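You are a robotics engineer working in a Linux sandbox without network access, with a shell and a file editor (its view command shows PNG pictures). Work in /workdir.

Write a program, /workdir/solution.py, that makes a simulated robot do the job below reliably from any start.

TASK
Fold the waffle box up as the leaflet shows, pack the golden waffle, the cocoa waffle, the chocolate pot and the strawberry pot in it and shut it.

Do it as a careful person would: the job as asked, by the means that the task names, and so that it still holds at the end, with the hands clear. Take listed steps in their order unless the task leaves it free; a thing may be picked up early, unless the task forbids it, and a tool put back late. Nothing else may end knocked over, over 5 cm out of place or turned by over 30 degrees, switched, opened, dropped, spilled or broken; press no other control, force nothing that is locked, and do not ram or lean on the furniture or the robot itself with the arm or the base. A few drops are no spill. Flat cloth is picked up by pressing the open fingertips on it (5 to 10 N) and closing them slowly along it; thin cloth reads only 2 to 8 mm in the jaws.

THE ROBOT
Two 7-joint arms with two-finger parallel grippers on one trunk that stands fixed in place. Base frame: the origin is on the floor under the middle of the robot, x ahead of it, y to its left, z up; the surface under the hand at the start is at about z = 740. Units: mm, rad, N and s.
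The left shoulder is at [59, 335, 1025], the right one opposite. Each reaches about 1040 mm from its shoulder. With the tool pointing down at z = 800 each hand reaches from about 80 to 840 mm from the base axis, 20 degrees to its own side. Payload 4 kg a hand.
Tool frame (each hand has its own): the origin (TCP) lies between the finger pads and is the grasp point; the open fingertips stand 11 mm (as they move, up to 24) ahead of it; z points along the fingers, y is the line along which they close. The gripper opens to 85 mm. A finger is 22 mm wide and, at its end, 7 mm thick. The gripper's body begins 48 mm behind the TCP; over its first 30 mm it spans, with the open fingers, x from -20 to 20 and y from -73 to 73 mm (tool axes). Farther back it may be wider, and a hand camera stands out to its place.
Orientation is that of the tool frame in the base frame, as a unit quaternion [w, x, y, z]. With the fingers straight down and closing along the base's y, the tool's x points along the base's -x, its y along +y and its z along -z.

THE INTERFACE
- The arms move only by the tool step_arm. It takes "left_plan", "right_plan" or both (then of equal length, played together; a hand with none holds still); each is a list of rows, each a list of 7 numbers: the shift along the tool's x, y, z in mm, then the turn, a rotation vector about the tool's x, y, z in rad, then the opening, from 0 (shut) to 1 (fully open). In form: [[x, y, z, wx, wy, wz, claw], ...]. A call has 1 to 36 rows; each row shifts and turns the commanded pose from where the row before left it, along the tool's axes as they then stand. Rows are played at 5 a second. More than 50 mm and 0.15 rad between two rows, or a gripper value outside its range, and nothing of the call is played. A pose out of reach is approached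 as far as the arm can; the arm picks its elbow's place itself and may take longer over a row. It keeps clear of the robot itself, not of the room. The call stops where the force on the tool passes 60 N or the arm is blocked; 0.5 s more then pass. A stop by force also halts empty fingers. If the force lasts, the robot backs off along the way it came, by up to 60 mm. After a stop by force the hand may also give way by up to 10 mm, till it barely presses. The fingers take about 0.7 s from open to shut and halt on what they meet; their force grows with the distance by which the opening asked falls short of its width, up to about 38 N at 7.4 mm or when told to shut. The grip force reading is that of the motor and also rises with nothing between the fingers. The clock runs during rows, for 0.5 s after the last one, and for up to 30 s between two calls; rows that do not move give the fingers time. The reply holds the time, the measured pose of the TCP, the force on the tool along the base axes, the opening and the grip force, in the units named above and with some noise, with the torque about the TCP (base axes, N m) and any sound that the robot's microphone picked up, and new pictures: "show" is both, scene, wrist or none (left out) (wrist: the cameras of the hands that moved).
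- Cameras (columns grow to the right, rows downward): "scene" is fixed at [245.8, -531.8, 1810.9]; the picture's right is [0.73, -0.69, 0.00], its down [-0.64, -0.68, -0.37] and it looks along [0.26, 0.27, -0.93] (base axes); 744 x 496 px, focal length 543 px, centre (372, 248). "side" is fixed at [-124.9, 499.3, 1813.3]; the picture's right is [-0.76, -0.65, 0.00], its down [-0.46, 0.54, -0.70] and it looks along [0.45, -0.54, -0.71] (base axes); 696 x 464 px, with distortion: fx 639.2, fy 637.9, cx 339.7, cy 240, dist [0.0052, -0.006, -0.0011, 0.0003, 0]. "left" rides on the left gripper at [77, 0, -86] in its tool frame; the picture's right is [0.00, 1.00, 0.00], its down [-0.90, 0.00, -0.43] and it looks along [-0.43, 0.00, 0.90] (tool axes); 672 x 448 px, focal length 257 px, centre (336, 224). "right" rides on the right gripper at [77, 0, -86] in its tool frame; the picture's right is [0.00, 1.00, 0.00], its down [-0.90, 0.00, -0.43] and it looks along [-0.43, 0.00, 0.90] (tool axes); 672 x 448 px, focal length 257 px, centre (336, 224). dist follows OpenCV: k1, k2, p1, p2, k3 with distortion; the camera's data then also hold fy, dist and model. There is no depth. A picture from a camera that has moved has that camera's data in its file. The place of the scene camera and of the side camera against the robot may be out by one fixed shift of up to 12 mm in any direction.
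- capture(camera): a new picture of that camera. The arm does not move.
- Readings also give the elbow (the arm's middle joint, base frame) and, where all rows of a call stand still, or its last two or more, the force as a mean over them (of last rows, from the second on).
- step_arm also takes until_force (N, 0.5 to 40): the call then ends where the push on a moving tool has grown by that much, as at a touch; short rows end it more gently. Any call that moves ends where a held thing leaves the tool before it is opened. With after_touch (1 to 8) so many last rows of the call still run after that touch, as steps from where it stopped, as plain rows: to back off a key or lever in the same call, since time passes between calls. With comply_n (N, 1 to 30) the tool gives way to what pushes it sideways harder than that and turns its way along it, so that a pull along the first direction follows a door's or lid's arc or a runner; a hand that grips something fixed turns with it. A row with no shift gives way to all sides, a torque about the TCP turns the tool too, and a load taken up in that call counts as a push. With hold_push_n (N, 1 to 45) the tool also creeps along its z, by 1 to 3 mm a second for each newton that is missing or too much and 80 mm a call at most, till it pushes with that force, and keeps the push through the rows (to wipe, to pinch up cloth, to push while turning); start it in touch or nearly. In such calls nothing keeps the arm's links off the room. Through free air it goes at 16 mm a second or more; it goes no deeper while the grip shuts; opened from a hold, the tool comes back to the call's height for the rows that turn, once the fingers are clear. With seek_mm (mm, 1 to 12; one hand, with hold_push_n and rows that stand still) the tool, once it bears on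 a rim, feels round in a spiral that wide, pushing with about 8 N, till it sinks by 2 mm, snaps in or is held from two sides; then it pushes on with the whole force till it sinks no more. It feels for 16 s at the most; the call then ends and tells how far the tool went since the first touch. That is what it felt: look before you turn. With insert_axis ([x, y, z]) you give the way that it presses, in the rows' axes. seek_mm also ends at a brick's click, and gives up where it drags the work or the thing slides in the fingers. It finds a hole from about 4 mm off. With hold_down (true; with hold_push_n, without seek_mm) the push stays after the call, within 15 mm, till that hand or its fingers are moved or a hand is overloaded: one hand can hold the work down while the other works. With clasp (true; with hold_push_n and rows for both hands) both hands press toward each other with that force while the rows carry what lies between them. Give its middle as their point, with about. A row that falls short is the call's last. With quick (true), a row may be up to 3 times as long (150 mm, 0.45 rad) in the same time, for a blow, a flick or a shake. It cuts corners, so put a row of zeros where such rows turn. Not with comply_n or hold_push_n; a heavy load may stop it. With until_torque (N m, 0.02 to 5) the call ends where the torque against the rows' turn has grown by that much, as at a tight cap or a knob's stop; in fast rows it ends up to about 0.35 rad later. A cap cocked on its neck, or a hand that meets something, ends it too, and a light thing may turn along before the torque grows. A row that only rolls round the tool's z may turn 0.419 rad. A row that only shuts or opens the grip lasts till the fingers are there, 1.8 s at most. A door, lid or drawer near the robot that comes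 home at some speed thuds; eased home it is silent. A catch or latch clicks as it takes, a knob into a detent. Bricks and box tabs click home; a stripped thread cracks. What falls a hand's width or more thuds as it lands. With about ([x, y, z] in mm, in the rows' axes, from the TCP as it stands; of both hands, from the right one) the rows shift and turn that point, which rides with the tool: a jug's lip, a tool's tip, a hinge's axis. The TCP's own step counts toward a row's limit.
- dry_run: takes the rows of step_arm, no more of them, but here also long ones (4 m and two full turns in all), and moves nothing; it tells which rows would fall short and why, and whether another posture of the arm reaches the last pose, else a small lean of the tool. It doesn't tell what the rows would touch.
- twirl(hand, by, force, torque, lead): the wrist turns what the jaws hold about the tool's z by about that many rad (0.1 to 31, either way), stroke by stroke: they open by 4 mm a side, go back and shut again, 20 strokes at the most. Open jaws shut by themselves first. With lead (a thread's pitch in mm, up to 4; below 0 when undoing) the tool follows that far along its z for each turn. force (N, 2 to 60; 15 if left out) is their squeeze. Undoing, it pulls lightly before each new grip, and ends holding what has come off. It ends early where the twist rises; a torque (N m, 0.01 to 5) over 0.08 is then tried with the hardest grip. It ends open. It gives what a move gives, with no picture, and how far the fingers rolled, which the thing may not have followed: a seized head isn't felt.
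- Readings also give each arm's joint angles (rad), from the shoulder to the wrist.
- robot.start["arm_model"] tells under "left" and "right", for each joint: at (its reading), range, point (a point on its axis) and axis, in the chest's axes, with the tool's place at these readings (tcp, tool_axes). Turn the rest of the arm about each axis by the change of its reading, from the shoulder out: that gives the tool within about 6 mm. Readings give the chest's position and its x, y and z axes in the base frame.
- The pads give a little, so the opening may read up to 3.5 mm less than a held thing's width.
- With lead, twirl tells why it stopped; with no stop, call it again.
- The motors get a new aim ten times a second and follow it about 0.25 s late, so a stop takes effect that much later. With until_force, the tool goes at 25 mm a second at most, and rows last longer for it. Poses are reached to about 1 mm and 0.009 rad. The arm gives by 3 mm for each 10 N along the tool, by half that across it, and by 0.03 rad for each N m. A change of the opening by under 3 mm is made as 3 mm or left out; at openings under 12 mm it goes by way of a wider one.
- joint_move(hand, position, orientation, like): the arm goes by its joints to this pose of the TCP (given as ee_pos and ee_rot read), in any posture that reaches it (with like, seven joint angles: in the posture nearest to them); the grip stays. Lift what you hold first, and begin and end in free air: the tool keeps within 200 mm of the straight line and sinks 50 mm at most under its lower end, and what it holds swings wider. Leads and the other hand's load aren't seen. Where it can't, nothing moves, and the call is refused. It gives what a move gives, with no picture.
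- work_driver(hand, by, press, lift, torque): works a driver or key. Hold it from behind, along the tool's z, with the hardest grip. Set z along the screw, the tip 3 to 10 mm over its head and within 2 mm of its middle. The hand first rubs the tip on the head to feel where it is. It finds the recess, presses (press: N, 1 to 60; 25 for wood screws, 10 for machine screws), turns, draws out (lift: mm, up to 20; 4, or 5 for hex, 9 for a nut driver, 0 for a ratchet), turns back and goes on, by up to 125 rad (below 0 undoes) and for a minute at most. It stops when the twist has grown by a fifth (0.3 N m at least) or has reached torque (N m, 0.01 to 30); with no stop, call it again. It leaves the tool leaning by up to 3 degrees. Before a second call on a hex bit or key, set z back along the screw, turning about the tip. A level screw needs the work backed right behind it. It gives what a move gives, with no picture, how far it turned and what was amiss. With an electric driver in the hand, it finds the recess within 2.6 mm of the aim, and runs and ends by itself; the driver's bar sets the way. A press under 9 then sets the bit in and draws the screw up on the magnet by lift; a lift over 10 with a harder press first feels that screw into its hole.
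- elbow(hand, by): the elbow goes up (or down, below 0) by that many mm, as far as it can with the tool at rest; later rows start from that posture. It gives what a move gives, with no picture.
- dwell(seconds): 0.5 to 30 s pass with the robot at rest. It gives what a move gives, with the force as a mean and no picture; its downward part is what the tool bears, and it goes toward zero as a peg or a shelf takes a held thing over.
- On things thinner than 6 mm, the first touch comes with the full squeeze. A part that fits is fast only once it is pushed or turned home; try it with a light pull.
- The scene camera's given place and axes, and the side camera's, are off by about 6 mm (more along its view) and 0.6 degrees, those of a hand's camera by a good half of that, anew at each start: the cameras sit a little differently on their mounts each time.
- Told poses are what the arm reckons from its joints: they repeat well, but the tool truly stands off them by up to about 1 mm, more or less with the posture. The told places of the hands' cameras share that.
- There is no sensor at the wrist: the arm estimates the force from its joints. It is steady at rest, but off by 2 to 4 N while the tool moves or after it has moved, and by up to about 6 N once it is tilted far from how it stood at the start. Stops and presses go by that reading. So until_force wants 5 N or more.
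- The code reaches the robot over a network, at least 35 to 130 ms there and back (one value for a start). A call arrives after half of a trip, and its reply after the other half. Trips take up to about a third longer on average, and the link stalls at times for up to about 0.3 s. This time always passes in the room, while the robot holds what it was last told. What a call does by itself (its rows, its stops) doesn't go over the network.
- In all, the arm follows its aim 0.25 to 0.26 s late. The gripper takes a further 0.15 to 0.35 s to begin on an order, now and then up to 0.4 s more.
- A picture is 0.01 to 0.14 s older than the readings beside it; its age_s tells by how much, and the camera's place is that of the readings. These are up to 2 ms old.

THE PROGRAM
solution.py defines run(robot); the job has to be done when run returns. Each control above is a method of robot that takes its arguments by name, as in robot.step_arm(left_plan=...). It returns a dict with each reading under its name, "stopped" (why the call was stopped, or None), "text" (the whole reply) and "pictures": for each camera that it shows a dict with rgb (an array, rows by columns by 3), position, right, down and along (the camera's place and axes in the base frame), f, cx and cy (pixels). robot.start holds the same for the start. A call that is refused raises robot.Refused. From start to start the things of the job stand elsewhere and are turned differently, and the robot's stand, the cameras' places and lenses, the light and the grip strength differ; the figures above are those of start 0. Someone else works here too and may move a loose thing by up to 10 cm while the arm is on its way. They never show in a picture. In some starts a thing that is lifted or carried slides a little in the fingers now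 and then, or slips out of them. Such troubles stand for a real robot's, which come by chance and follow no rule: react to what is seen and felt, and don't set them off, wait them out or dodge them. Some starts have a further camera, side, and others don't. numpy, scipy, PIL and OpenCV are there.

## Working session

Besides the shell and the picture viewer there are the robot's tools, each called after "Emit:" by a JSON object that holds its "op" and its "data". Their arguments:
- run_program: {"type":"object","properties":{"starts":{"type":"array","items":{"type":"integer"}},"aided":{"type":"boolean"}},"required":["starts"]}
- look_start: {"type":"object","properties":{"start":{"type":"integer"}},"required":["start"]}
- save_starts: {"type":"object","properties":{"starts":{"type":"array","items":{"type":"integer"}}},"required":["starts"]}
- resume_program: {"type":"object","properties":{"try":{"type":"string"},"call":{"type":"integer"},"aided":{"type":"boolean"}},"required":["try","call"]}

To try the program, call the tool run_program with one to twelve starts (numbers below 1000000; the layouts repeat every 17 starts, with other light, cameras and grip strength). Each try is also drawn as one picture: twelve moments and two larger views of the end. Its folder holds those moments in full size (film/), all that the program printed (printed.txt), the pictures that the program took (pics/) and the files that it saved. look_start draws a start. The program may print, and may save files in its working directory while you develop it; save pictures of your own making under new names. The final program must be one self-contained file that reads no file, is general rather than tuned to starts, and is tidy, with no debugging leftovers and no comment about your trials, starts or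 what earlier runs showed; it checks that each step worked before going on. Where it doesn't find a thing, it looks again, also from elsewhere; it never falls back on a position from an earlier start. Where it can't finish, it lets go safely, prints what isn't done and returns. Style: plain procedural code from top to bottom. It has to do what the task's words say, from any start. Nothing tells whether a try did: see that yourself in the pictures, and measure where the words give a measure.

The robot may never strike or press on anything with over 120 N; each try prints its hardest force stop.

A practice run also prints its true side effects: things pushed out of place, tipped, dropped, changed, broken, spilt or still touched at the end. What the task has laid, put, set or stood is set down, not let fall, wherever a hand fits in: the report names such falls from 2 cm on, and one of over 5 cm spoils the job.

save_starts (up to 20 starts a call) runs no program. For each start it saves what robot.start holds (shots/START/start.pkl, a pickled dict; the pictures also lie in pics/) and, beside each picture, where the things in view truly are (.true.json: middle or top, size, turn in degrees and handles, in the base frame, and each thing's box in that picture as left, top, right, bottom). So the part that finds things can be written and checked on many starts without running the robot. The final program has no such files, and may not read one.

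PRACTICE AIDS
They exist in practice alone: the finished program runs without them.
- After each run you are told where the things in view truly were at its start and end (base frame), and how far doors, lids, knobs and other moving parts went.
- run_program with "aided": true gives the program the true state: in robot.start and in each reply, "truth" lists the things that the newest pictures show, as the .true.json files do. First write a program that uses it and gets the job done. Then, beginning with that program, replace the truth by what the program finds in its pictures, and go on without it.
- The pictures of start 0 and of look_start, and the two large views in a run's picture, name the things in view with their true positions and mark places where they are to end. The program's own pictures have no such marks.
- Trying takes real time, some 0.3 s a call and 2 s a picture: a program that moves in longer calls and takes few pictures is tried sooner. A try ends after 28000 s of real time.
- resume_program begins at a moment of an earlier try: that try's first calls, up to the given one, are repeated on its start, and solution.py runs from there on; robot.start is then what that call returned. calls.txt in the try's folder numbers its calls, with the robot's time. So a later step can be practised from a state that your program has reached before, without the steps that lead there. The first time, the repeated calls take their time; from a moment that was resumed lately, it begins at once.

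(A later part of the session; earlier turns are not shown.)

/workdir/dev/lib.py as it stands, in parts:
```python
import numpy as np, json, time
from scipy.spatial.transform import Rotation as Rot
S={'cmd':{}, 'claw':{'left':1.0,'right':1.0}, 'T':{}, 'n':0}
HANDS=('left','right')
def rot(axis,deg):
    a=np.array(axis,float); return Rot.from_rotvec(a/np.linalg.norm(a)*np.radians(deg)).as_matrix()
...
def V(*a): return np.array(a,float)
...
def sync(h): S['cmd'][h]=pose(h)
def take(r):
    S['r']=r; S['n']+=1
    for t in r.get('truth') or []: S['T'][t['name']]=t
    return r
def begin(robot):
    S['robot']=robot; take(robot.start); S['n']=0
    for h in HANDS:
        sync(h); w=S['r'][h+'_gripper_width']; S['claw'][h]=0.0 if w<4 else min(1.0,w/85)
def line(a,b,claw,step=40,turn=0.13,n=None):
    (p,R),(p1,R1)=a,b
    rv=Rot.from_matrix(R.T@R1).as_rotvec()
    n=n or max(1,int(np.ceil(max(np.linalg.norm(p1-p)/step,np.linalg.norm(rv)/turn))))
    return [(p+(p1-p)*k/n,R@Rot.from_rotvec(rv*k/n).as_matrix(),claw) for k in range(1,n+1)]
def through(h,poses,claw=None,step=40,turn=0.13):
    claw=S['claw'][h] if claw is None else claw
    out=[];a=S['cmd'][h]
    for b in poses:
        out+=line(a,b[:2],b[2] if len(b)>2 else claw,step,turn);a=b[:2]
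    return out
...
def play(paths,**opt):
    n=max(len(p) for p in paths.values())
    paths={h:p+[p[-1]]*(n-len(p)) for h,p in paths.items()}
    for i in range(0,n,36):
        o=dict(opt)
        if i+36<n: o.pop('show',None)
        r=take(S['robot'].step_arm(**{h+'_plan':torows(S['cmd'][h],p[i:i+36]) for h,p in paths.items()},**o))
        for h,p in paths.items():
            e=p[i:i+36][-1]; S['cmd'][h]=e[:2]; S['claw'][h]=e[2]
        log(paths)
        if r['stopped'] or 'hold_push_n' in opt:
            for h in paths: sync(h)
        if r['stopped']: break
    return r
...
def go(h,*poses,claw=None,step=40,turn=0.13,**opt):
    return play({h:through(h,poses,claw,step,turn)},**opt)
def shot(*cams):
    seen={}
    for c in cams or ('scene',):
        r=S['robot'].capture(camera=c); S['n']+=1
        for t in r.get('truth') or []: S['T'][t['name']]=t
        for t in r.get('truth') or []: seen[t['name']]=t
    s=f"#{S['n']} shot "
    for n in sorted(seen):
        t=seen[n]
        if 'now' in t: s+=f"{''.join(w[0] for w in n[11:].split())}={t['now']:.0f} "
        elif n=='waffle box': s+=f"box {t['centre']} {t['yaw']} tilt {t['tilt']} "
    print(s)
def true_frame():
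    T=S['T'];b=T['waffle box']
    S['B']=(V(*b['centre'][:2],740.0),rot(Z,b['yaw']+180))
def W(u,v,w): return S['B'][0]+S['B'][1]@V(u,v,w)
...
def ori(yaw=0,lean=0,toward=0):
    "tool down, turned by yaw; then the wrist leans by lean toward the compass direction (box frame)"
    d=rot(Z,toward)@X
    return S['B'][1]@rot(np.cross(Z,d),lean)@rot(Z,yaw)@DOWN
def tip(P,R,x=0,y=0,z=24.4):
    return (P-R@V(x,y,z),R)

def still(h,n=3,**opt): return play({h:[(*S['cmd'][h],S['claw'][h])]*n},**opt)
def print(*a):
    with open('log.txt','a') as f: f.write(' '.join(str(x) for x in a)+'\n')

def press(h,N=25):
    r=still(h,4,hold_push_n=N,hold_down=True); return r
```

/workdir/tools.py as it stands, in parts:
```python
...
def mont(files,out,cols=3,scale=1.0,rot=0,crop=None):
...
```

```bash
cd /workdir; ./lg | cut -c1-170
```

```text
runs/006_start12
#1 t=3.4 L p=[ 30.3  28.  172.8] err=[ 0.3 -0.3 -0.1] e=0.2 F=[-2.6 -0.3  1.9] w=0.0 R p=[-171.   -20.5  124.4] err=[ 0.  -0.5  0. ] e=0.1 F=[0.8 0.7 1.3] w=0.0
#2 t=4.7 L p=[30.8 28.  32.5] err=[ 0.8 -0.4 -0.4] e=0.2 F=[-1.7 -1.7  1.8] w=0.0 R p=[-170.8  -20.8   54.9] err=[ 0.2 -0.8  0.5] e=0.2 F=[1.  0.6 0.2] w=0.0
#3 t=5.9 L p=[31.1 28.1 25.5] err=[ 1.1 -0.2  1.6] e=0.3 F=[-2.8 -1.3  4.7] w=0.0 (r F=[1. 0. 0.])
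#4 t=7.2 L p=[33.4 24.4 24.1] err=[ 3.4 -3.9  0.2] e=0.6 F=[-7.   7.7 32.5] w=0.0 (r F=[1. 0. 1.])
----
#5 t=8.0 (l F=[-8.  8. 34.]) R p=[-161.8   -0.2   54.5] err=[-0.8 -0.2  0.1] e=0.2 F=[0.5 0.6 0. ] w=0.0
#6 t=8.8 (l F=[-8.  8. 34.]) R p=[-161.8    0.2   29.3] err=[-0.8  0.2 -0.1] e=0.1 F=[0.2 0.1 1. ] w=0.0
#7 t=11.1 (l F=[-7.  8. 34.]) R p=[-162.1    0.    24.5] err=[-1.1  0.   6.1] e=0.2 F=[-0.2  0.7  0.5] w=0.0 STOP stopped in row 9 (right hand): the force on the tool cha
#8 t=11.8 (l F=[-7.  8. 34.]) R p=[-161.4    0.3   24.6] err=[0.7 0.3 0.3] e=0.0 F=[-0.5  0.8  1. ] w=0.0
#9 t=13.5 (l F=[-7.  8. 33.]) R p=[-158.8    0.6   24.6] err=[-10.6   0.5   0.3] e=0.0 F=[-1.4  0.4  0.9] w=0.0 STOP stopped in row 6 (right hand): the force on the tool 
#10 t=14.7 (l F=[-7.  7. 33.]) R p=[-158.4    0.4   24.5] err=[ 0.3 -0.2 -0.1] e=0.2 F=[-1.1  1.8  3.4] w=0.0
#11 t=16.0 (l F=[-7.  7. 33.]) R p=[-156.6    0.4   26.7] err=[ 0.6 -0.1 -0.7] e=0.0 F=[0.2 0.1 0.8] w=0.0
#12 t=18.0 (l F=[-7.  7. 33.]) R p=[-154.7    0.3   36.7] err=[ 1.  -0.3 -0.7] e=0.0 F=[0.2 1.  0.3] w=0.0
#13 shot box [429.0, -99.0, 741.0] 173.0 tilt 0 bw=0 fw=0 iw=-0 lbe=0 lfe=0 ls=0 rbe=0 rfe=0 rs=0 wt=-0 
#14 t=18.8 (l F=[-6.  7. 32.]) R p=[-180.8   -0.5   53.9] err=[ 0.2 -0.5 -0.5] e=0.1 F=[ 0.7 -0.7 -0.2] w=0.0
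----
#15 t=22.0 (l F=[-6.  7. 33.]) R p=[-156.2   -0.3   54.3] err=[ 0.8 -0.3 -0.1] e=0.3 F=[0.1 0.  1.8] w=0.0
#16 t=23.5 (l F=[-7.  8. 35.]) R p=[-155.4   -0.    28.8] err=[ 1.6 -0.  -0.6] e=0.3 F=[0.6 0.3 1.9] w=0.0
#17 t=25.3 (l F=[-7.  8. 35.]) R p=[-156.    -0.2   24.5] err=[ 1.  -0.2  6.1] e=0.2 F=[1.4 0.7 3.5] w=0.0 STOP stopped in row 6 (right hand): the force on the tool chang
#18 t=26.0 (l F=[-7.  7. 35.]) R p=[-156.    -0.2   24.5] err=[0.  0.  0.2] e=0.0 F=[1.5 0.6 3.7] w=0.0
#19 t=29.9 (l F=[-6.  7. 34.]) R p=[-1.451e+02 -1.000e-01  2.470e+01] err=[-3.   0.1  0.4] e=0.4 F=[-0.1 -0.7  1.4] w=0.0 STOP stopped in row 15 (right hand): the force o
#20 t=31.1 (l F=[-6.  7. 34.]) R p=[-1.451e+02 -1.000e-01  2.460e+01] err=[ 0.   0.  -0.1] e=0.2 F=[-0.4  0.9  3.8] w=0.0
#21 t=32.4 (l F=[-6.  7. 34.]) R p=[-144.6   -0.5   26.1] err=[-1.1 -0.4 -1.4] e=0.1 F=[-2.4  1.4  1.3] w=0.0
#22 t=34.4 (l F=[-6.  6. 34.]) R p=[-141.7   -0.3   36.5] err=[ 0.3 -0.2 -1. ] e=0.2 F=[-0.1  0.5 -0.4] w=0.0
#23 shot box [430.0, -100.0, 741.0] 173.0 tilt 0 bw=0 fw=0 iw=-0 lbe=0 lfe=0 ls=0 rbe=0 rfe=0 rs=0 wt=-0 
#24 t=35.2 (l F=[-5.  6. 33.]) R p=[-176.8   -1.2   54. ] err=[ 0.2 -1.2 -0.4] e=0.5 F=[-0.1 -0.4 -0.1] w=0.0
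----
#25 t=36.7 (l F=[-6.  6. 34.]) R p=[-131.3   -0.4   52.1] err=[ 0.2 -0.4 -0.7] e=0.1 F=[ 0.1  0.1 -0.2] w=39.9
#26 t=37.4 (l F=[-5.  6. 34.]) R p=[-131.3   -0.4   27.7] err=[ 0.2 -0.4 -0.1] e=0.1 F=[0.6 0.6 1.5] w=39.9
#27 t=39.2 (l F=[-5.  6. 34.]) R p=[-131.8   -0.3   24.7] err=[-0.3 -0.3  7.9] e=0.1 F=[0.7 0.6 1.4] w=39.9 STOP stopped in row 6 (right hand): the force on the tool chan
#28 t=40.0 (l F=[-5.  6. 34.]) R p=[-130.9    0.    25.1] err=[1.  0.3 0.6] e=0.0 F=[0.1 0.3 1.3] w=39.9
#29 t=43.5 (l F=[-5.  5. 34.]) R p=[-119.3   -0.4   24.6] err=[-1.5 -0.2  0.1] e=0.4 F=[-4.5 -0.3  4.4] w=40.7
#30 t=44.7 (l F=[-5.  6. 34.]) R p=[-119.3   -0.4   24.6] err=[-1.5 -0.2  0.1] e=0.4 F=[-4.6 -0.5  4.6] w=40.7
#31 t=46.0 (l F=[-5.  5. 34.]) R p=[-118.8   -0.5   26.3] err=[-2.5 -0.2 -1. ] e=0.4 F=[-5.5  0.1 -0.4] w=40.7
#32 t=48.0 (l F=[-5.  5. 33.]) R p=[-117.6   -0.9   35.6] err=[-2.8 -0.7 -1.7] e=0.4 F=[-6.2 -0.5 -2. ] w=40.7
#33 shot box [430.0, -101.0, 741.0] 173.0 tilt 0 bw=0 fw=0 iw=-0 lbe=0 lfe=0 ls=0 rbe=0 rfe=0 rs=12 wt=-0 
#34 t=49.0 (l F=[-5.  5. 33.]) R p=[-151.     0.4   52.6] err=[ 0.6  0.4 -0.2] e=0.2 F=[1.3 1.  0.2] w=39.9
```

```bash
cd /workdir; cat >> dev/lib.py <<'EOF'
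np.set_printoptions(suppress=True)
EOF
cat > dev/e2.py <<'EOF'
def run(robot):
    begin(robot); shot('scene'); true_frame()
    RR=rot(S['B'][1]@Y,-4)@ori(90); off=(0,20,21.5)
    def arc(a,r=51.5,low=0):
        a=np.radians(a); return tip(W(-88.3-r*np.cos(a),0,max(1+r*np.sin(a)-low,4)),RR,*off)
    go('right',*[arc(a,50,1.5) for a in (14,17,20,25,30)]); shot()
    go('right',*[arc(a,50,1.5) for a in (35,40,45,50)]); shot()
    go('right',*[arc(a,40) for a in (55,60,70,80,90)]); still('right'); shot()
    go('right',*[arc(a,40) for a in (80,70,60,50,40,30,20)]); shot()
    robot.dwell(seconds=10); shot()
    go('right',*[arc(a,40) for a in range(20,121,10)]); still('right'); shot()
    go('right',*[arc(a,40) for a in range(110,29,-10)]); shot()
    robot.dwell(seconds=20); shot('scene','right')
EOF
./mk dev/lib.py dev/e2.py
```

```text
(no output)
```

Emit:
{"op": "resume_program", "data": {"try": "006_start12", "call": 32, "aided": true}}

```text
start 12: the program ran to its end; ended at 95 s after 20 calls; force stops 0; side effects: waffle box is still touched; picture: runs/007_start12/film.png
truly, at the start (base frame, mm): waffle box middle [427.0, -95.0, 741.0], turned 173.0 degrees; golden waffle middle [527.0, 274.0, 754.0], turned -84.0 degrees; waffle box inside top [427.0, -96.0, 742.0], turned 173.0 degrees; cocoa waffle middle [439.0, 272.0, 754.0], turned -93.0 degrees; chocolate pot middle [353.0, 312.0, 755.0], turned -89.0 degrees; strawberry pot middle [355.0, 228.0, 755.0], turned -89.0 degrees; waffle box right front ear middle [328.0, 38.0, 741.0], turned to -0.0 degrees (shut 90.0, open 0.0); waffle box front wall middle [442.0, 23.0, 741.0], turned to -0.0 degrees (shut 90.0, open 0.0); waffle box wall top middle [446.0, 53.0, 741.0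], turned to -0.0 degrees (shut 90.0, open 0.0); waffle box inner wall middle [450.0, 81.0, 741.0], turned to -0.0 degrees (shut 90.0, open 0.0); waffle box right side middle [312.0, -80.0, 741.0], turned to -0.0 degrees (shut 90.0, open 0.0); order tray middle [442.0, 272.0, 746.0], turned -89.0 degrees; waffle box left front ear middle [557.0, 8.0, 741.0], turned to -0.0 degrees (shut 90.0, open 0.0); waffle box left side middle [542.0, -110.0, 741.0], turned to -0.0 degrees (shut 90.0, open 0.0); waffle box right back ear middle [298.0, -198.0, 741.0], turned to 0.0 degrees (shut 90.0, open 0.0); waffle box back wall middle [412.0, -213.0, 741.0], turned to -0.0 degrees (shut 90.0, open 0.0)
truly, at the end (base frame, mm): waffle box middle [432.0, -103.0, 741.0], turned 173.0 degrees; golden waffle middle [527.0, 274.0, 754.0], turned -84.0 degrees; waffle box inside top [432.0, -104.0, 742.0], turned 173.0 degrees; cocoa waffle middle [439.0, 272.0, 754.0], turned -93.0 degrees; chocolate pot middle [353.0, 312.0, 755.0], turned -89.0 degrees; strawberry pot middle [355.0, 228.0, 755.0], turned -89.0 degrees; waffle box right side middle [317.0, -89.0, 741.0], turned to 0.0 degrees (shut 90.0, open 0.0); waffle box left side middle [547.0, -117.0, 741.0], turned to 0.1 degrees (shut 90.0, open 0.0); waffle box front wall middle [446.0, 15.0, 741.0], turned to 0.0 degrees (shut 90.0, open 0.0); waffle box right front ear middle [332.0, 29.0, 741.0], turned to -0.0 degrees (shut 90.0, open 0.0); waffle box left front ear middle [561.0, 1.0, 741.0], turned to 0.0 degrees (shut 90.0, open 0.0); waffle box wall top middle [450.0, 44.0, 741.0], turned to -0.0 degrees (shut 90.0, open 0.0); waffle box right back ear middle [303.0, -207.0, 741.0], turned to 0.1 degrees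 (shut 90.0, open 0.0); waffle box back wall middle [417.0, -222.0, 741.0], turned to 0.1 degrees (shut 90.0, open 0.0); waffle box inner wall middle [453.0, 73.0, 741.0], turned to -0.0 degrees (shut 90.0, open 0.0); waffle box left back ear middle [532.0, -235.0, 741.0], turned to 0.1 degrees (shut 90.0, open 0.0)
truly, parts that move: waffle box right front ear turns from 90 (shut) to 0 (open) degrees: -0 at the start, -0 to -0 on the way, -0 at the end; waffle box front wall turns from 90 (shut) to 0 (open) degrees: -0 at the start, -0 to -0 on the way, 0 at the end; waffle box wall top turns from 90 (shut) to 0 (open) degrees: -0 at the start, -0 to -0 on the way, -0 at the end; waffle box inner wall turns from 90 (shut) to 0 (open) degrees: -0 at the start, -0 to -0 on the way, -0 at the end; waffle box right side turns from 90 (shut) to 0 (open) degrees: -0 at the start, -0 to 12 on the way, 0 at the end; waffle box left front ear turns from 90 (shut) to 0 (open) degrees: -0 at the start, -0 to -0 on the way, 0 at the end; waffle box left side turns from 90 (shut) to 0 (open) degrees: -0 at the start, -0 to 0.1 on the way, 0.1 at the end; waffle box right back ear turns from 90 (shut) to 0 (open) degrees: 0 at the start, 0 to 0.1 on the way, 0.1 at the end
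```

```bash
cd /workdir; ./lg | cut -c1-170
```

```text
runs/007_start12
#1 shot box [430.0, -101.0, 741.0] 173.0 tilt 0 bw=0 fw=0 iw=-0 lbe=0 lfe=0 ls=0 rbe=0 rfe=0 rs=12 wt=-0 
#2 t=50.4 (l F=[-4.  6. 34.]) R p=[-111.     0.2   47.6] err=[2.1 0.2 0.3] e=0.4 F=[-0.   0.9  1.2] w=39.9
#3 shot box [432.0, -103.0, 741.0] 173.0 tilt 0 bw=0 fw=0 iw=-0 lbe=0 lfe=0 ls=0 rbe=0 rfe=0 rs=0 wt=-0 
#4 t=51.8 (l F=[-4.  6. 34.]) R p=[-99.3  -0.2  61.5] err=[ 2.7 -0.2  0.9] e=0.6 F=[-0.6  0.7  0.2] w=39.9
#5 shot box [432.0, -103.0, 741.0] 173.0 tilt 0 bw=0 fw=0 iw=-0 lbe=0 lfe=0 ls=0 rbe=0 rfe=0 rs=0 wt=-0 
#6 t=53.4 (l F=[-4.  6. 34.]) R p=[-68.    0.4  65.1] err=[1.9 0.4 1.3] e=0.4 F=[-0.8  0.8  1.1] w=39.9
#7 t=54.6 (l F=[-4.  6. 34.]) R p=[-67.9  -0.4  65.1] err=[ 2.  -0.4  1.3] e=0.6 F=[-0.5  0.9  0.8] w=39.9
#8 shot box [432.0, -103.0, 741.0] 173.0 tilt 0 bw=0 fw=0 iw=-0 lbe=0 lfe=0 ls=0 rbe=0 rfe=0 rs=0 wt=-0 
#9 t=56.8 (l F=[-4.  6. 33.]) R p=[-105.3    0.4   38.3] err=[2.1 0.4 0.8] e=0.4 F=[0.2 0.8 0.9] w=39.9
#10 shot box [432.0, -103.0, 741.0] 173.0 tilt 0 bw=0 fw=0 iw=-0 lbe=0 lfe=0 ls=0 rbe=0 rfe=0 rs=0 wt=-0 
#11 shot box [432.0, -103.0, 741.0] 173.0 tilt 0 bw=0 fw=0 iw=-0 lbe=0 lfe=0 ls=0 rbe=0 rfe=0 rs=0 wt=-0 
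#12 t=70.2 (l F=[-2.  4. 34.]) R p=[-48.8   0.7  60.5] err=[1.  0.7 2. ] e=1.0 F=[-2.2  0.   3.1] w=39.9
#13 t=71.4 (l F=[-2.  4. 34.]) R p=[-48.8   0.7  60.4] err=[1.  0.7 1.9] e=1.0 F=[-2.4  0.4  2.4] w=39.9
#14 shot box [432.0, -103.0, 741.0] 173.0 tilt 0 bw=0 fw=0 iw=-0 lbe=0 lfe=0 ls=0 rbe=0 rfe=0 rs=0 wt=-0 
#15 t=74.6 (l F=[-3.  4. 34.]) R p=[-101.8    0.5   44.5] err=[2.7 0.5 0.7] e=0.5 F=[0.  0.7 1.5] w=39.9
#16 shot box [432.0, -103.0, 741.0] 173.0 tilt 0 bw=0 fw=0 iw=-0 lbe=0 lfe=0 ls=0 rbe=0 rfe=0 rs=0 wt=-0 
#18 shot box [432.0, -103.0, 741.0] 173.0 tilt 0 bw=0 fw=0 iw=-0 lbe=0 lfe=0 ls=0 rbe=0 rfe=-0 rs=0 wt=-0 
```

```bash
cd /workdir; head -3 runs/007_start12/calls.txt; tail -2 runs/007_start12/calls.txt; ls runs/007_start12 runs/007_start12/pics | head -20
python3 - <<'EOF'
s=open('/workdir/dev/lib.py').read()
s=s.replace("""        sync(h); w=S['r'][h+'_gripper_width']; S['claw'][h]=0.0 if w<4 else min(1.0,w/85)
""","""        sync(h); w=S['r'][h+'_gripper_width']; S['claw'][h]=0.0 if w<4 else min(1.0,w/85)
    if RESUME:
        import base64; S.update(pickle.loads(base64.b64decode(RESUME)))
def save():
    with open('state.pkl','ab') as f: pickle.dump({k:v for k,v in S.items() if k not in ('robot','r')},f)
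""").replace("import numpy as np, json, time","import numpy as np, json, time, pickle\nRESUME=None")
s=s.replace("""            for h in paths: sync(h)
        if r['stopped']: break""","""            for h in (HANDS if r['stopped'] else paths):
                if h in paths or h not in S.get('held',()): sync(h)
        S['held']=[h for h in S.get('held',()) if h not in paths]+(list(paths) if opt.get('hold_down') else [])
        save()
        if r['stopped']: break""")
s=s.replace("""    print(s)
def true_frame""","""    print(s); save()
def dwell(t):
    take(S['robot'].dwell(seconds=t)); save()
def true_frame""")
open('/workdir/dev/lib.py','w').write(s)
EOF
cat > mk <<'EOF'
#!/usr/bin/env python3
import sys,pickle,base64,glob,os,py_compile
os.chdir('/workdir')
a=sys.argv[1:];res=None
if '-r' in a:
    i=a.index('-r');res=(a[i+1],int(a[i+2]));a=a[:i]
s='\n'.join(open(f).read() for f in a)
if res:
    d=glob.glob(f'runs/{res[0]}*')[0]
    f=open(glob.glob(d+'/**/state.pkl',recursive=True)[0],'rb');st=None
    while True:
        try: x=pickle.load(f)
        except EOFError: break
        if x['n']<=res[1]: st=x
    print(d,'state at',st['n']);st['n']=res[1]
    s=s.replace('RESUME=None','RESUME='+repr(base64.b64encode(pickle.dumps(st)).decode()))
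open('solution.py','w').write(s);py_compile.compile('solution.py',doraise=True)
EOF
cat > dev/e1.py <<'EOF'
def run(robot):
    begin(robot); true_frame()
    RL=ori(0,20,90); RR=rot(S['B'][1]@Y,-4)@ori(90); off=(0,20,22.9)
    play({'left':through('left',[tip(W(30,20,150),RL)],0),'right':through('right',[tip(W(-160,-20,100),RR,-11)],0.47)})
    play({'left':through('left',[tip(W(30,20,10),RL)],0),'right':through('right',[tip(W(-150,0,10),RR,*off)])})
    play({'left':through('left',[tip(W(30,20,1),RL)],0,4)})
    try: still('left',4,hold_push_n=35,hold_down=True,insert_axis=[float(x) for x in RL.T@-Z])
    except robot.Refused as e: print(e); press('left',35)
    go('right',tip(W(-146,0,0),RR,*off),step=3)
    def arc(a,r=51.5,low=0):
        a=np.radians(a); return tip(W(-88.3-r*np.cos(a),0,1+r*np.sin(a)-low),RR,*off)
    go('right',tip(W(-138.5,0,0),RR,*off),step=2); shot('scene','right')
    for aa in ((1,2,3,4,6),(8,10,12),(14,17,20),(23,26,30),(35,40,45)):
        go('right',*[arc(a,50.2,1) for a in aa]); shot('right')
    go('right',*[arc(a,40) for a in (55,60,70,80,90)]); still('right'); shot('right')
    go('right',*[arc(a,40) for a in (80,70,60,50,40,30,20)]); shot('right')
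    dwell(10); shot('right')
EOF
./mk dev/lib.py dev/e1.py
```

```text
1 3.4 s step_arm
2 4.7 s step_arm
3 5.9 s step_arm
51 95.3 s capture
52 95.3 s capture
runs/007_start12:
calls.txt
film
film.png
log.txt
pics
printed.txt
solution.py

runs/007_start12/pics:
041_scene.json
041_scene.png
043_scene.json
043_scene.png
045_scene.json
045_scene.png
048_scene.json
048_scene.png
050_scene.json
050_scene.png
```

Emit:
{"op": "run_program", "data": {"starts": [12], "aided": true}}

```text
start 12: the program ran to its end; ended at 33 s after 25 calls; force stops 0; side effects: waffle box is still touched; picture: runs/008_start12/film.png
truly, at the start (base frame, mm): waffle box middle [427.0, -95.0, 741.0], turned 173.0 degrees; golden waffle middle [527.0, 274.0, 754.0], turned -84.0 degrees; waffle box inside top [427.0, -96.0, 742.0], turned 173.0 degrees; cocoa waffle middle [439.0, 272.0, 754.0], turned -93.0 degrees; chocolate pot middle [353.0, 312.0, 755.0], turned -89.0 degrees; strawberry pot middle [355.0, 228.0, 755.0], turned -89.0 degrees; waffle box right front ear middle [328.0, 38.0, 741.0], turned to -0.0 degrees (shut 90.0, open 0.0); waffle box front wall middle [442.0, 23.0, 741.0], turned to -0.0 degrees (shut 90.0, open 0.0); waffle box wall top middle [446.0, 53.0, 741.0], turned to -0.0 degrees (shut 90.0, open 0.0); waffle box inner wall middle [450.0, 81.0, 741.0], turned to -0.0 degrees (shut 90.0, open 0.0); waffle box right side middle [312.0, -80.0, 741.0], turned to -0.0 degrees (shut 90.0, open 0.0); order tray middle [442.0, 272.0, 746.0], turned -89.0 degrees; waffle box left front ear middle [557.0, 8.0, 741.0], turned to -0.0 degrees (shut 90.0, open 0.0); waffle box left side middle [542.0, -110.0, 741.0], turned to -0.0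 degrees (shut 90.0, open 0.0); waffle box right back ear middle [298.0, -198.0, 741.0], turned to 0.0 degrees (shut 90.0, open 0.0); waffle box back wall middle [412.0, -213.0, 741.0], turned to -0.0 degrees (shut 90.0, open 0.0)
truly, at the end (base frame, mm): waffle box middle [429.0, -96.0, 741.0], turned 173.0 degrees; golden waffle middle [527.0, 274.0, 754.0], turned -84.0 degrees; waffle box inside top [429.0, -98.0, 742.0], turned 173.0 degrees; cocoa waffle middle [439.0, 272.0, 754.0], turned -93.0 degrees; chocolate pot middle [353.0, 312.0, 755.0], turned -89.0 degrees; strawberry pot middle [355.0, 228.0, 755.0], turned -89.0 degrees; waffle box right side middle [314.0, -82.0, 741.0], turned to 0.4 degrees (shut 90.0, open 0.0); waffle box left side middle [543.0, -111.0, 741.0], turned to 0.1 degrees (shut 90.0, open 0.0); waffle box front wall middle [444.0, 22.0, 741.0], turned to 0.0 degrees (shut 90.0, open 0.0); waffle box right back ear middle [299.0, -199.0, 741.0], turned to 0.0 degrees (shut 90.0, open 0.0); waffle box right front ear middle [330.0, 36.0, 741.0], turned to -0.0 degrees (shut 90.0, open 0.0); waffle box wall top middle [448.0, 51.0, 741.0], turned to -0.0 degrees (shut 90.0, open 0.0); waffle box left front ear middle [558.0, 7.0, 741.0], turned to 0.0 degrees (shut 90.0, open 0.0); waffle box back wall middle [413.0, -215.0, 741.0], turned to 0.1 degrees (shut 90.0, open 0.0); waffle box inner wall middle [452.0, 80.0, 741.0], turned to -0.0 degrees (shut 90.0, open 0.0); waffle box left back ear middle [528.0, -229.0, 741.0], turned to 0.1 degrees (shut 90.0, open 0.0)
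truly, parts that move: waffle box right front ear turns from 90 (shut) to 0 (open) degrees: -0 at the start, -0 to -0 on the way, -0 at the end; waffle box front wall turns from 90 (shut) to 0 (open) degrees: -0 at the start, -0 to -0 on the way, 0 at the end; waffle box wall top turns from 90 (shut) to 0 (open) degrees: -0 at the start, -0 to -0 on the way, -0 at the end; waffle box inner wall turns from 90 (shut) to 0 (open) degrees: -0 at the start, -0 to -0 on the way, -0 at the end; waffle box right side turns from 90 (shut) to 0 (open) degrees: -0 at the start, -0 to 4 on the way, 0.4 at the end; waffle box left front ear turns from 90 (shut) to 0 (open) degrees: -0 at the start, -0 to -0 on the way, 0 at the end; waffle box left side turns from 90 (shut) to 0 (open) degrees: -0 at the start, -0 to 0.1 on the way, 0.1 at the end; waffle box right back ear turns from 90 (shut) to 0 (open) degrees: 0 at the start, 0 to 0 on the way, 0 at the end
```

```bash
cd /workdir; ./lg | cut -c1-170
```

```text
runs/008_start12
#1 t=4.0 L p=[ 30.9  28.3 172.6] err=[ 0.9 -0.1 -0.3] e=0.1 F=[-2.3 -2.2 -0.2] w=0.0 R p=[-162.   -31.1  124.8] err=[-0.3 -0.1  0.5] e=0.3 F=[ 1.2 -0.1  0.8] w=39.9
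#2 t=5.3 L p=[30.7 28.4 32.9] err=[ 0.7  0.1 -0. ] e=0.3 F=[-2.2 -0.6  1. ] w=0.0 R p=[-131.9   -0.3   34.2] err=[-0.3 -0.3 -0. ] e=0.2 F=[0.7 0.6 0.7] w=39.9
#3 t=6.5 L p=[30.5 28.7 25.4] err=[0.5 0.4 1.5] e=0.3 F=[-2.7  0.6  4.9] w=0.0 (r F=[1. 1. 1.])
#4 t=7.8 L p=[31.1 28.8 24.2] err=[1.1 0.5 0.3] e=0.9 F=[-12.1   8.6  35.4] w=0.0 (r F=[1. 0. 1.])
#5 t=9.2 (l F=[-12.   8.  35.]) R p=[-128.5    0.    24.7] err=[-0.8  0.   0.5] e=0.1 F=[0.3 0.8 2. ] w=39.9
#6 t=10.6 (l F=[-11.   7.  35.]) R p=[-122.7    0.    24.5] err=[-2.6  0.   0.3] e=0.2 F=[-2.6  1.7  3.3] w=40.7
#8 shot box [428.0, -95.0, 741.0] 173.0 tilt 0 bw=0 fw=0 iw=-0 lbe=0 lfe=0 ls=0 rbe=0 rfe=0 rs=0 wt=-0 
#9 t=12.3 (l F=[-10.   7.  34.]) R p=[-122.    -0.5   28.2] err=[-2.1 -0.5 -1.3] e=0.3 F=[-3.1  1.3 -0.5] w=40.3
#10 shot box [428.0, -96.0, 741.0] 173.0 tilt 0 bw=0 fw=0 iw=-0 lbe=0 lfe=0 ls=0 rbe=0 rfe=0 rs=4 wt=-0 
#11 t=13.5 (l F=[-10.   7.  35.]) R p=[-120.    -0.5   34.9] err=[-1.  -0.5  0.2] e=0.1 F=[0.4 1.  0.4] w=39.9
#12 shot box [428.0, -96.0, 741.0] 173.0 tilt 0 bw=0 fw=0 iw=-0 lbe=0 lfe=0 ls=0 rbe=0 rfe=-0 rs=0 wt=-0 
#13 t=14.7 (l F=[-10.   7.  34.]) R p=[-117.7    0.2   41.3] err=[-0.6  0.2 -0.1] e=0.2 F=[ 0.6 -0.   0. ] w=39.9
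#14 shot box [428.0, -96.0, 741.0] 173.0 tilt 0 bw=0 fw=0 iw=-0 lbe=0 lfe=0 ls=0 rbe=0 rfe=-0 rs=0 wt=-0 
#15 t=15.9 (l F=[-10.   6.  34.]) R p=[-114.    -0.2   49.2] err=[-0.6 -0.2 -0.1] e=0.1 F=[0.1 0.  1. ] w=39.9
#16 shot box [428.0, -96.0, 741.0] 173.0 tilt 0 bw=0 fw=0 iw=-0 lbe=0 lfe=0 ls=0 rbe=0 rfe=-0 rs=0 wt=-0 
#17 t=17.2 (l F=[-9.  6. 34.]) R p=[-105.6    0.2   60.2] err=[-0.2  0.2  0.5] e=0.2 F=[0.7 0.1 0.8] w=39.9
#18 shot box [428.0, -96.0, 741.0] 173.0 tilt 0 bw=0 fw=0 iw=-0 lbe=0 lfe=0 ls=0 rbe=0 rfe=-0 rs=0 wt=-0 
#19 t=18.8 (l F=[-9.  6. 34.]) R p=[-70.3  -0.2  65.5] err=[-0.4 -0.2  0.3] e=0.1 F=[ 0.1 -0.4  0.4] w=39.9
#20 t=20.0 (l F=[-9.  6. 34.]) R p=[-70.4  -0.1  65.6] err=[-0.5 -0.1  0.4] e=0.2 F=[ 0.1 -0.4  0.6] w=39.9
#21 shot box [428.0, -96.0, 741.0] 173.0 tilt 0 bw=0 fw=0 iw=-0 lbe=0 lfe=0 ls=0 rbe=0 rfe=-0 rs=0 wt=-0 
#22 t=22.8 (l F=[-9.  6. 34.]) R p=[-107.2   -0.3   39.3] err=[ 0.4 -0.3  0.4] e=0.2 F=[1.  0.  2.5] w=39.9
#23 shot box [428.0, -96.0, 741.0] 173.0 tilt 0 bw=0 fw=0 iw=-0 lbe=0 lfe=0 ls=0 rbe=0 rfe=-0 rs=0 wt=-0 
#25 shot box [429.0, -96.0, 741.0] 173.0 tilt 0 bw=0 fw=0 iw=-0 lbe=0 lfe=0 ls=0 rbe=0 rfe=-0 rs=0 wt=-0 
```

```bash
cd /workdir; python3 -c "
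from tools import *
import glob
fs=sorted(glob.glob('runs/008_start12/pics/*right.png'))[1:4]
ims=[Image.open(f).convert('RGB').crop((300,200,480,340)).point(lambda v:int(255*(v/255)**0.5)) for f in fs]
ims.append(Image.open(sorted(glob.glob('runs/008_start12/film/*'))[4]).resize((180,140)))
mont(ims[:3],'v/a.png',3,3.2)
"
```

```text
(no output)
```

View /workdir/v/a.png

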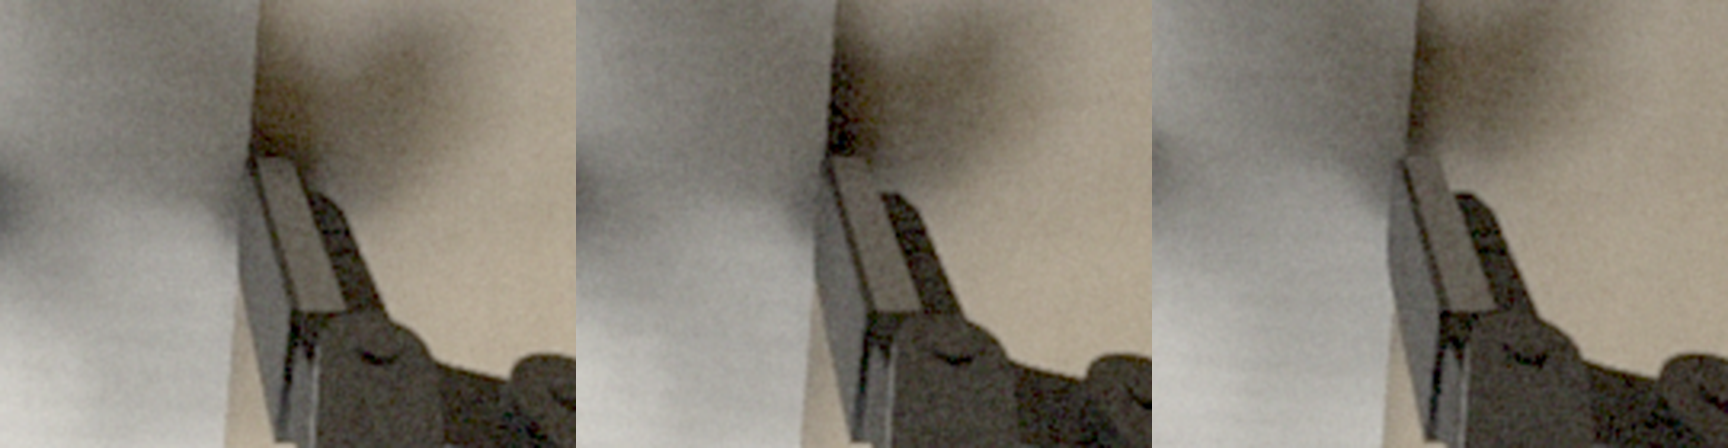

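```bash
cd /workdir; python3 - <<'EOF'
import json,glob,numpy as np
D=[]
for i in range(17):
    T={}
    for f in glob.glob(f'shots/{i}/pics/*.true.json'):
        for t in json.load(open(f))['things']: T[t['name']]=t
    P={}
    for n,t in T.items():
        if 'pivot' in t:
            P[n[11:]+' pivot']=t['pivot'][:2];P[n[11:]+' centre']=t['centre'][:2]
    P['box']=T['waffle box']['centre'][:2]
    D.append((P,np.array(P['box']),np.radians(T['waffle box']['yaw']+180)))
def R(a): return np.array([[np.cos(a),-np.sin(a)],[np.sin(a),np.cos(a)]])
for it in range(10):
    M={}
    for P,c,a in D:
        for k,v in P.items(): M.setdefault(k,[]).append(R(a).T@(np.array(v)-c))
    m={k:np.mean(v,0) for k,v in M.items()}
    E=[]
    for P,c,a in D:
        A=np.array([m[k] for k in P]);B=np.array([P[k] for k in P])
        a0,b0=A.mean(0),B.mean(0);A=A-a0;B=B-b0
        an=np.arctan2((A[:,0]*B[:,1]-A[:,1]*B[:,0]).sum(),(A*B).sum());E.append((P,b0-R(an)@a0,an))
    D=E
for k in sorted(m): print(k,np.round(m[k],1),len(M[k]))
import pickle;pickle.dump([(c,np.degrees(a)) for P,c,a in D],open('frames.pkl','wb'))
EOF
```

```text
back wall centre [   0.2 -119.3] 17
back wall pivot [  0.1 -92. ] 17
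box [-0.  0.] 17
front wall centre [ -0.  119.3] 17
front wall pivot [ 0.  92.1] 17
inner wall centre [ -0.3 177.7] 14
inner wall pivot [ -0. 151.] 14
left back ear centre [ 115.5 -118.2] 13
left back ear pivot [116.2 -89.6] 13
left front ear centre [115.2 119.1] 16
left front ear pivot [116.   89.9] 16
left lid wing centre [ 107.3 -238.7] 2
left lid wing pivot [  85.6 -235.1] 2
left side centre [1.157e+02 1.000e-01] 17
left side pivot [88.5  0.1] 17
lid centre [   0.7 -234.8] 2
lid pivot [   0.4 -146.4] 2
right back ear centre [-114.8 -118.7] 11
right back ear pivot [-115.6  -89.8] 11
right front ear centre [-115.2  118.9] 14
right front ear pivot [-116.1   89.6] 14
right side centre [-115.6   -0.2] 17
right side pivot [-88.3  -0.1] 17
wall top centre [ -0.  148.6] 15
wall top pivot [ -0.2 146.1] 15
```

```bash
cd /workdir; python3 - <<'EOF'
s=open('/workdir/dev/lib.py').read()
a=s.index("def true_frame");b=s.index("def W(")
s=s[:a]+'''PIV={'waffle box back wall':(0,-92),'waffle box front wall':(0,92),'waffle box left side':(88.4,0),'waffle box right side':(-88.4,0)}
def true_frame(things=None):
    T={t['name']:t for t in (things or S.get('seen') or S['r']['truth'])}
    A=[(0,0)];B=[T['waffle box']['centre'][:2]]
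    for k,v in PIV.items():
        if k in T: A.append(v);B.append(T[k]['pivot'][:2])
    A=np.array(A,float);B=np.array(B,float);a0,b0=A.mean(0),B.mean(0);A=A-a0;B=B-b0
    an=np.degrees(np.arctan2((A[:,0]*B[:,1]-A[:,1]*B[:,0]).sum(),(A*B).sum())) if len(A)>2 else T['waffle box']['yaw']+180
    R=rot(Z,an);S['B']=(V(*b0,740.0)-R@V(*a0,0),R)
'''+s[b:]
s=s.replace("""    s=f"#{S['n']} shot "
""","""    s=f"#{S['n']} shot "; S['seen']=list(seen.values())
""")
open('/workdir/dev/lib.py','w').write(s)
EOF
cat > dev/e1.py <<'EOF'
def run(robot):
    begin(robot); true_frame()
    RL=ori(0,20,90); RR=rot(S['B'][1]@Y,-4)@ori(90); off=(0,20,22.9)
    play({'left':through('left',[tip(W(30,10,150),RL)],0),'right':through('right',[tip(W(-160,-20,100),RR,-11)],0.47)})
    play({'left':through('left',[tip(W(30,10,10),RL)],0),'right':through('right',[tip(W(-150,0,10),RR,*off)])})
    play({'left':through('left',[tip(W(30,10,1),RL)],0,4)})
    still('left',4,hold_push_n=40,hold_down=True,insert_axis=[float(x) for x in RL.T@-Z])
    for lean,dep,aa in ((4,5,(2,4,6,8,10,13,16,20)),(0,5,(2,4,6,8,10,13,16,20)),(8,5,(2,4,6,8,10,13,16,20)),(4,5,(7,14,20)),(4,4,(7,14,20)),(4,7,(2,4,6,8,10,13,16,20)),(-4,5,(2,4,6,8,10,13,16,20))):
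        print('---',lean,dep,len(aa))
        RR=rot(S['B'][1]@Y,-lean)@ori(90); h=max(0,7*np.sin(np.radians(lean)))+(1.5+40*np.sin(np.radians(-lean)) if lean<0 else 0)*0
        claw=0.47 if lean>0 else 0.1; off=(0,20,22.9) if lean>0 else (0,4.2,24.4)
        if lean<=0: continue
        def arc(a,r):
            a=np.radians(a); return tip(W(-88.4-r*np.cos(a),0,h-0.3+r*np.sin(a)),RR,*off)
        go('right',tip(W(-150,0,15),RR,*off),tip(W(-147,0,2),RR,*off),tip(W(-146,0,h-0.3),RR,*off),claw=claw)
        go('right',arc(0,53.2-dep),step=2)
        go('right',*[arc(a,53.2-dep) for a in aa]); shot(); true_frame()
        go('right',tip(W(-160,0,20),RR,*off))
EOF
./mk dev/lib.py dev/e1.py
```

```text
(no output)
```

Emit:
{"op": "run_program", "data": {"starts": [12], "aided": true}}

```text
start 12: the program ran to its end; ended at 37 s after 29 calls; force stops 0; side effects: waffle box is still touched; picture: runs/009_start12/film.png
truly, at the start (base frame, mm): waffle box middle [427.0, -95.0, 741.0], turned 173.0 degrees; golden waffle middle [527.0, 274.0, 754.0], turned -84.0 degrees; waffle box inside top [427.0, -96.0, 742.0], turned 173.0 degrees; cocoa waffle middle [439.0, 272.0, 754.0], turned -93.0 degrees; chocolate pot middle [353.0, 312.0, 755.0], turned -89.0 degrees; strawberry pot middle [355.0, 228.0, 755.0], turned -89.0 degrees; waffle box right front ear middle [328.0, 38.0, 741.0], turned to -0.0 degrees (shut 90.0, open 0.0); waffle box front wall middle [442.0, 23.0, 741.0], turned to -0.0 degrees (shut 90.0, open 0.0); waffle box wall top middle [446.0, 53.0, 741.0], turned to -0.0 degrees (shut 90.0, open 0.0); waffle box inner wall middle [450.0, 81.0, 741.0], turned to -0.0 degrees (shut 90.0, open 0.0); waffle box right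 side middle [312.0, -80.0, 741.0], turned to -0.0 degrees (shut 90.0, open 0.0); order tray middle [442.0, 272.0, 746.0], turned -89.0 degrees; waffle box left front ear middle [557.0, 8.0, 741.0], turned to -0.0 degrees (shut 90.0, open 0.0); waffle box left side middle [542.0, -110.0, 741.0], turned to -0.0 degrees (shut 90.0, open 0.0); waffle box right back ear middle [298.0, -198.0, 741.0], turned to 0.0 degrees (shut 90.0, open 0.0); waffle box back wall middle [412.0, -213.0, 741.0], turned to -0.0 degrees (shut 90.0, open 0.0)
truly, at the end (base frame, mm): waffle box middle [432.0, -98.0, 741.0], turned 173.0 degrees; golden waffle middle [527.0, 274.0, 754.0], turned -84.0 degrees; waffle box inside top [432.0, -99.0, 742.0], turned 173.0 degrees; cocoa waffle middle [439.0, 272.0, 754.0], turned -93.0 degrees; chocolate pot middle [353.0, 312.0, 755.0], turned -89.0 degrees; strawberry pot middle [355.0, 228.0, 755.0], turned -89.0 degrees; waffle box right side middle [317.0, -83.0, 743.0], turned to 3.3 degrees (shut 90.0, open 0.0); waffle box left side middle [547.0, -112.0, 741.0], turned to 0.1 degrees (shut 90.0, open 0.0); waffle box front wall middle [447.0, 20.0, 741.0], turned to 0.0 degrees (shut 90.0, open 0.0); waffle box right back ear middle [303.0, -201.0, 743.0], turned to 0.1 degrees (shut 90.0, open 0.0); waffle box right front ear middle [332.0, 35.0, 743.0], turned to 0.0 degrees (shut 90.0, open 0.0); waffle box left front ear middle [561.0, 6.0, 741.0], turned to 0.0 degrees (shut 90.0, open 0.0); waffle box wall top middle [450.0, 50.0, 741.0], turned to -0.0 degrees (shut 90.0, open 0.0); waffle box back wall middle [417.0, -216.0, 741.0], turned to 0.1 degrees (shut 90.0, open 0.0); waffle box left back ear middle [531.0, -230.0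, 741.0], turned to 0.1 degrees (shut 90.0, open 0.0); waffle box inner wall middle [454.0, 78.0, 741.0], turned to -0.0 degrees (shut 90.0, open 0.0)
truly, parts that move: waffle box right front ear turns from 90 (shut) to 0 (open) degrees: -0 at the start, -0 to -0 on the way, 0 at the end; waffle box front wall turns from 90 (shut) to 0 (open) degrees: -0 at the start, -0 to -0 on the way, 0 at the end; waffle box wall top turns from 90 (shut) to 0 (open) degrees: -0 at the start, -0 to -0 on the way, -0 at the end; waffle box inner wall turns from 90 (shut) to 0 (open) degrees: -0 at the start, -0 to -0 on the way, -0 at the end; waffle box right side turns from 90 (shut) to 0 (open) degrees: -0 at the start, -0 to 18.9 on the way, 3.3 at the end; waffle box left front ear turns from 90 (shut) to 0 (open) degrees: -0 at the start, -0 to -0 on the way, 0 at the end; waffle box left side turns from 90 (shut) to 0 (open) degrees: -0 at the start, -0 to 0.1 on the way, 0.1 at the end; waffle box right back ear turns from 90 (shut) to 0 (open) degrees: 0 at the start, 0 to 0.1 on the way, 0.1 at the end
```

```bash
cd /workdir; ./lg | cut -c1-130
```

```text
runs/009_start12
#1 t=3.2 L p=[ 30.4  17.6 173.1] err=[ 0.4 -0.8  0.2] e=0.3 F=[-1.6 -1.6  0.3] w=0.0 R p=[-161.4  -31.1  124.6] err=[ 0.3 -0.1  0.
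#2 t=4.7 L p=[29.8 18.1 32.1] err=[-0.2 -0.2 -0.8] e=0.2 F=[-1.7 -2.4  1.7] w=0.0 R p=[-131.3   -0.6   34.4] err=[ 0.3 -0.6  0.2] 
#3 t=5.9 L p=[30.2 17.7 25.4] err=[ 0.2 -0.7  1.5] e=0.3 F=[-2.1 -1.8  3.8] w=0.0 (r F=[1. 0. 0.])
#4 t=7.3 L p=[30.6 17.8 24.2] err=[ 0.6 -0.5  0.3] e=1.1 F=[-12.2   5.3  38. ] w=0.0 (r F=[1. 0. 0.])
--- 4 5 8
#5 t=9.2 (l F=[-12.   5.  39.]) R p=[-128.1   -0.7   24.7] err=[-0.4 -0.7  0.3] e=0.3 F=[-1.6  1.4  4.1] w=40.3
#6 t=10.7 (l F=[-10.   5.  38.]) R p=[-121.    -1.2   24.4] err=[-2.7 -1.2 -0. ] e=0.6 F=[-6.3  0.6  2.1] w=41.2
#7 t=12.9 (l F=[-10.   6.  40.]) R p=[-118.2   -1.7   39.2] err=[-2.8 -1.7 -1.7] e=0.7 F=[-5.7 -0.6 -0.9] w=40.7
#8 shot box [429.0, -96.0, 741.0] 173.0 tilt 0 bw=0 fw=0 iw=-0 lbe=0 lfe=0 ls=0 rbe=0 rfe=0 rs=16 wt=-0 
#9 t=13.9 (l F=[-9.  5. 40.]) R p=[-141.2   -1.    44.5] err=[ 0.5 -1.   0.3] e=0.1 F=[1.8 0.5 0.2] w=39.9
--- 0 5 8
--- 8 5 8
#10 t=15.0 (l F=[-9.  5. 39.]) R p=[-129.1   -0.2   26.1] err=[ 0.3 -0.2 -0. ] e=0.3 F=[0.4 2.  3. ] w=40.3
#11 t=16.6 (l F=[-9.  5. 39.]) R p=[-123.6   -0.9   25.9] err=[-3.7 -0.9 -0.2] e=0.7 F=[-7.2  0.1  2.2] w=41.2
#12 t=18.8 (l F=[-8.  4. 38.]) R p=[-120.4   -1.    41. ] err=[-3.3 -1.  -1.6] e=0.8 F=[-8.3  0.9  0.6] w=41.2
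#13 shot box [430.0, -97.0, 741.0] 173.0 tilt 0 bw=0 fw=0 iw=-0 lbe=0 lfe=0 ls=0 rbe=0 rfe=0 rs=17 wt=-0 
#14 t=19.8 (l F=[-8.  4. 39.]) R p=[-142.9   -1.    44.9] err=[ 0.5 -1.  -0.6] e=0.2 F=[ 0.4 -0.3  1.1] w=39.9
--- 4 5 3
#15 t=20.9 (l F=[-8.  4. 38.]) R p=[-127.4   -0.5   24.7] err=[ 0.2 -0.5  0.3] e=0.1 F=[-0.1 -1.3  4.5] w=40.3
#16 t=22.5 (l F=[-7.  4. 38.]) R p=[-122.3   -0.2   24.3] err=[-4.1 -0.2 -0.1] e=0.7 F=[-9.   0.5  3.6] w=41.6
#17 t=23.6 (l F=[-7.  3. 38.]) R p=[-119.6   -0.3   39.2] err=[-4.2 -0.3 -1.7] e=0.7 F=[-8.3  0.7  0.5] w=41.6
#18 shot box [430.0, -97.0, 741.0] 173.0 tilt 0 bw=0 fw=0 iw=-0 lbe=0 lfe=0 ls=0 rbe=0 rfe=0 rs=17 wt=-0 
#19 t=25.2 (l F=[-7.  3. 38.]) R p=[-140.2    0.4   44.4] err=[1.4 0.5 0.2] e=0.1 F=[ 0.8 -0.5  0.8] w=39.9
--- 4 4 3
#20 t=27.1 (l F=[-7.  3. 38.]) R p=[-127.1    0.3   24.8] err=[0.5 0.3 0.4] e=0.2 F=[-0.3  1.4  4. ] w=40.3
#21 t=28.7 (l F=[-7.  3. 38.]) R p=[-122.7   -0.5   24.5] err=[-3.4 -0.5  0.1] e=0.7 F=[-7.3  0.5  3.5] w=41.2
#22 t=29.9 (l F=[-7.  3. 38.]) R p=[-119.4   -0.8   40.6] err=[-3.2 -0.8 -0.7] e=0.6 F=[-7.1  2.  -0.5] w=41.2
#23 shot box [431.0, -97.0, 741.0] 173.0 tilt 0 bw=0 fw=0 iw=-0 lbe=0 lfe=0 ls=0 rbe=0 rfe=0 rs=19 wt=-0 
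#24 t=30.8 (l F=[-7.  3. 39.]) R p=[-140.9   -0.1   44.2] err=[ 0.7 -0.1 -0. ] e=0.3 F=[0.2 0.8 0.7] w=39.9
--- 4 7 8
#25 t=31.9 (l F=[-7.  4. 39.]) R p=[-126.7   -0.    24.7] err=[ 0.9 -0.   0.3] e=0.3 F=[-1.1  0.9  3. ] w=40.3
#26 t=33.7 (l F=[-6.  3. 39.]) R p=[-121.9   -0.8   23.9] err=[-5.6 -0.8 -0.5] e=0.9 F=[-11.1   0.8   1.7] w=42.0
#27 t=35.9 (l F=[-6.  3. 39.]) R p=[-118.7   -1.2   38.7] err=[-5.3 -1.2 -1.5] e=0.8 F=[-11.7   0.1   0.7] w=42.0
#28 shot box [432.0, -98.0, 741.0] 173.0 tilt 0 bw=0 fw=0 iw=-0 lbe=0 lfe=0 ls=0 rbe=0 rfe=0 rs=19 wt=-0 
#29 t=36.7 (l F=[-5.  3. 38.]) R p=[-140.4   -0.9   44.4] err=[ 1.3 -0.8  0.2] e=0.2 F=[-0.3  0.5  1.3] w=39.9
--- -4 5 8
```

```bash
cd /workdir; cat > dev/e2.py <<'EOF'
def run(robot):
    begin(robot); true_frame()
    RR=rot(S['B'][1]@Y,-4)@ori(90); off=(0,20,22.9)
    def arc(a,r=51.5,low=0):
        a=np.radians(a); return tip(W(-88.4-r*np.cos(a),0,max(0.2+r*np.sin(a)-low,4)),RR,*off)
    go('right',*[arc(a,r) for a,r in ((24,47),(28,47),(32,47),(36,46),(40,45),(45,44))]); shot()
    go('right',*[arc(a,40) for a in (55,60,70,80,90)]); still('right'); shot()
    go('right',*[arc(a,40) for a in (80,70,60,50,40,30,20)]); shot()
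    dwell(10); shot()
    go('right',*[arc(a,40) for a in range(20,121,10)]); still('right'); shot()
    go('right',*[arc(a,40) for a in range(110,29,-10)]); shot()
    dwell(20); shot('scene','right')
EOF
./mk dev/lib.py dev/e2.py -r 009 28
```

```text
runs/009_start12 state at 28
```

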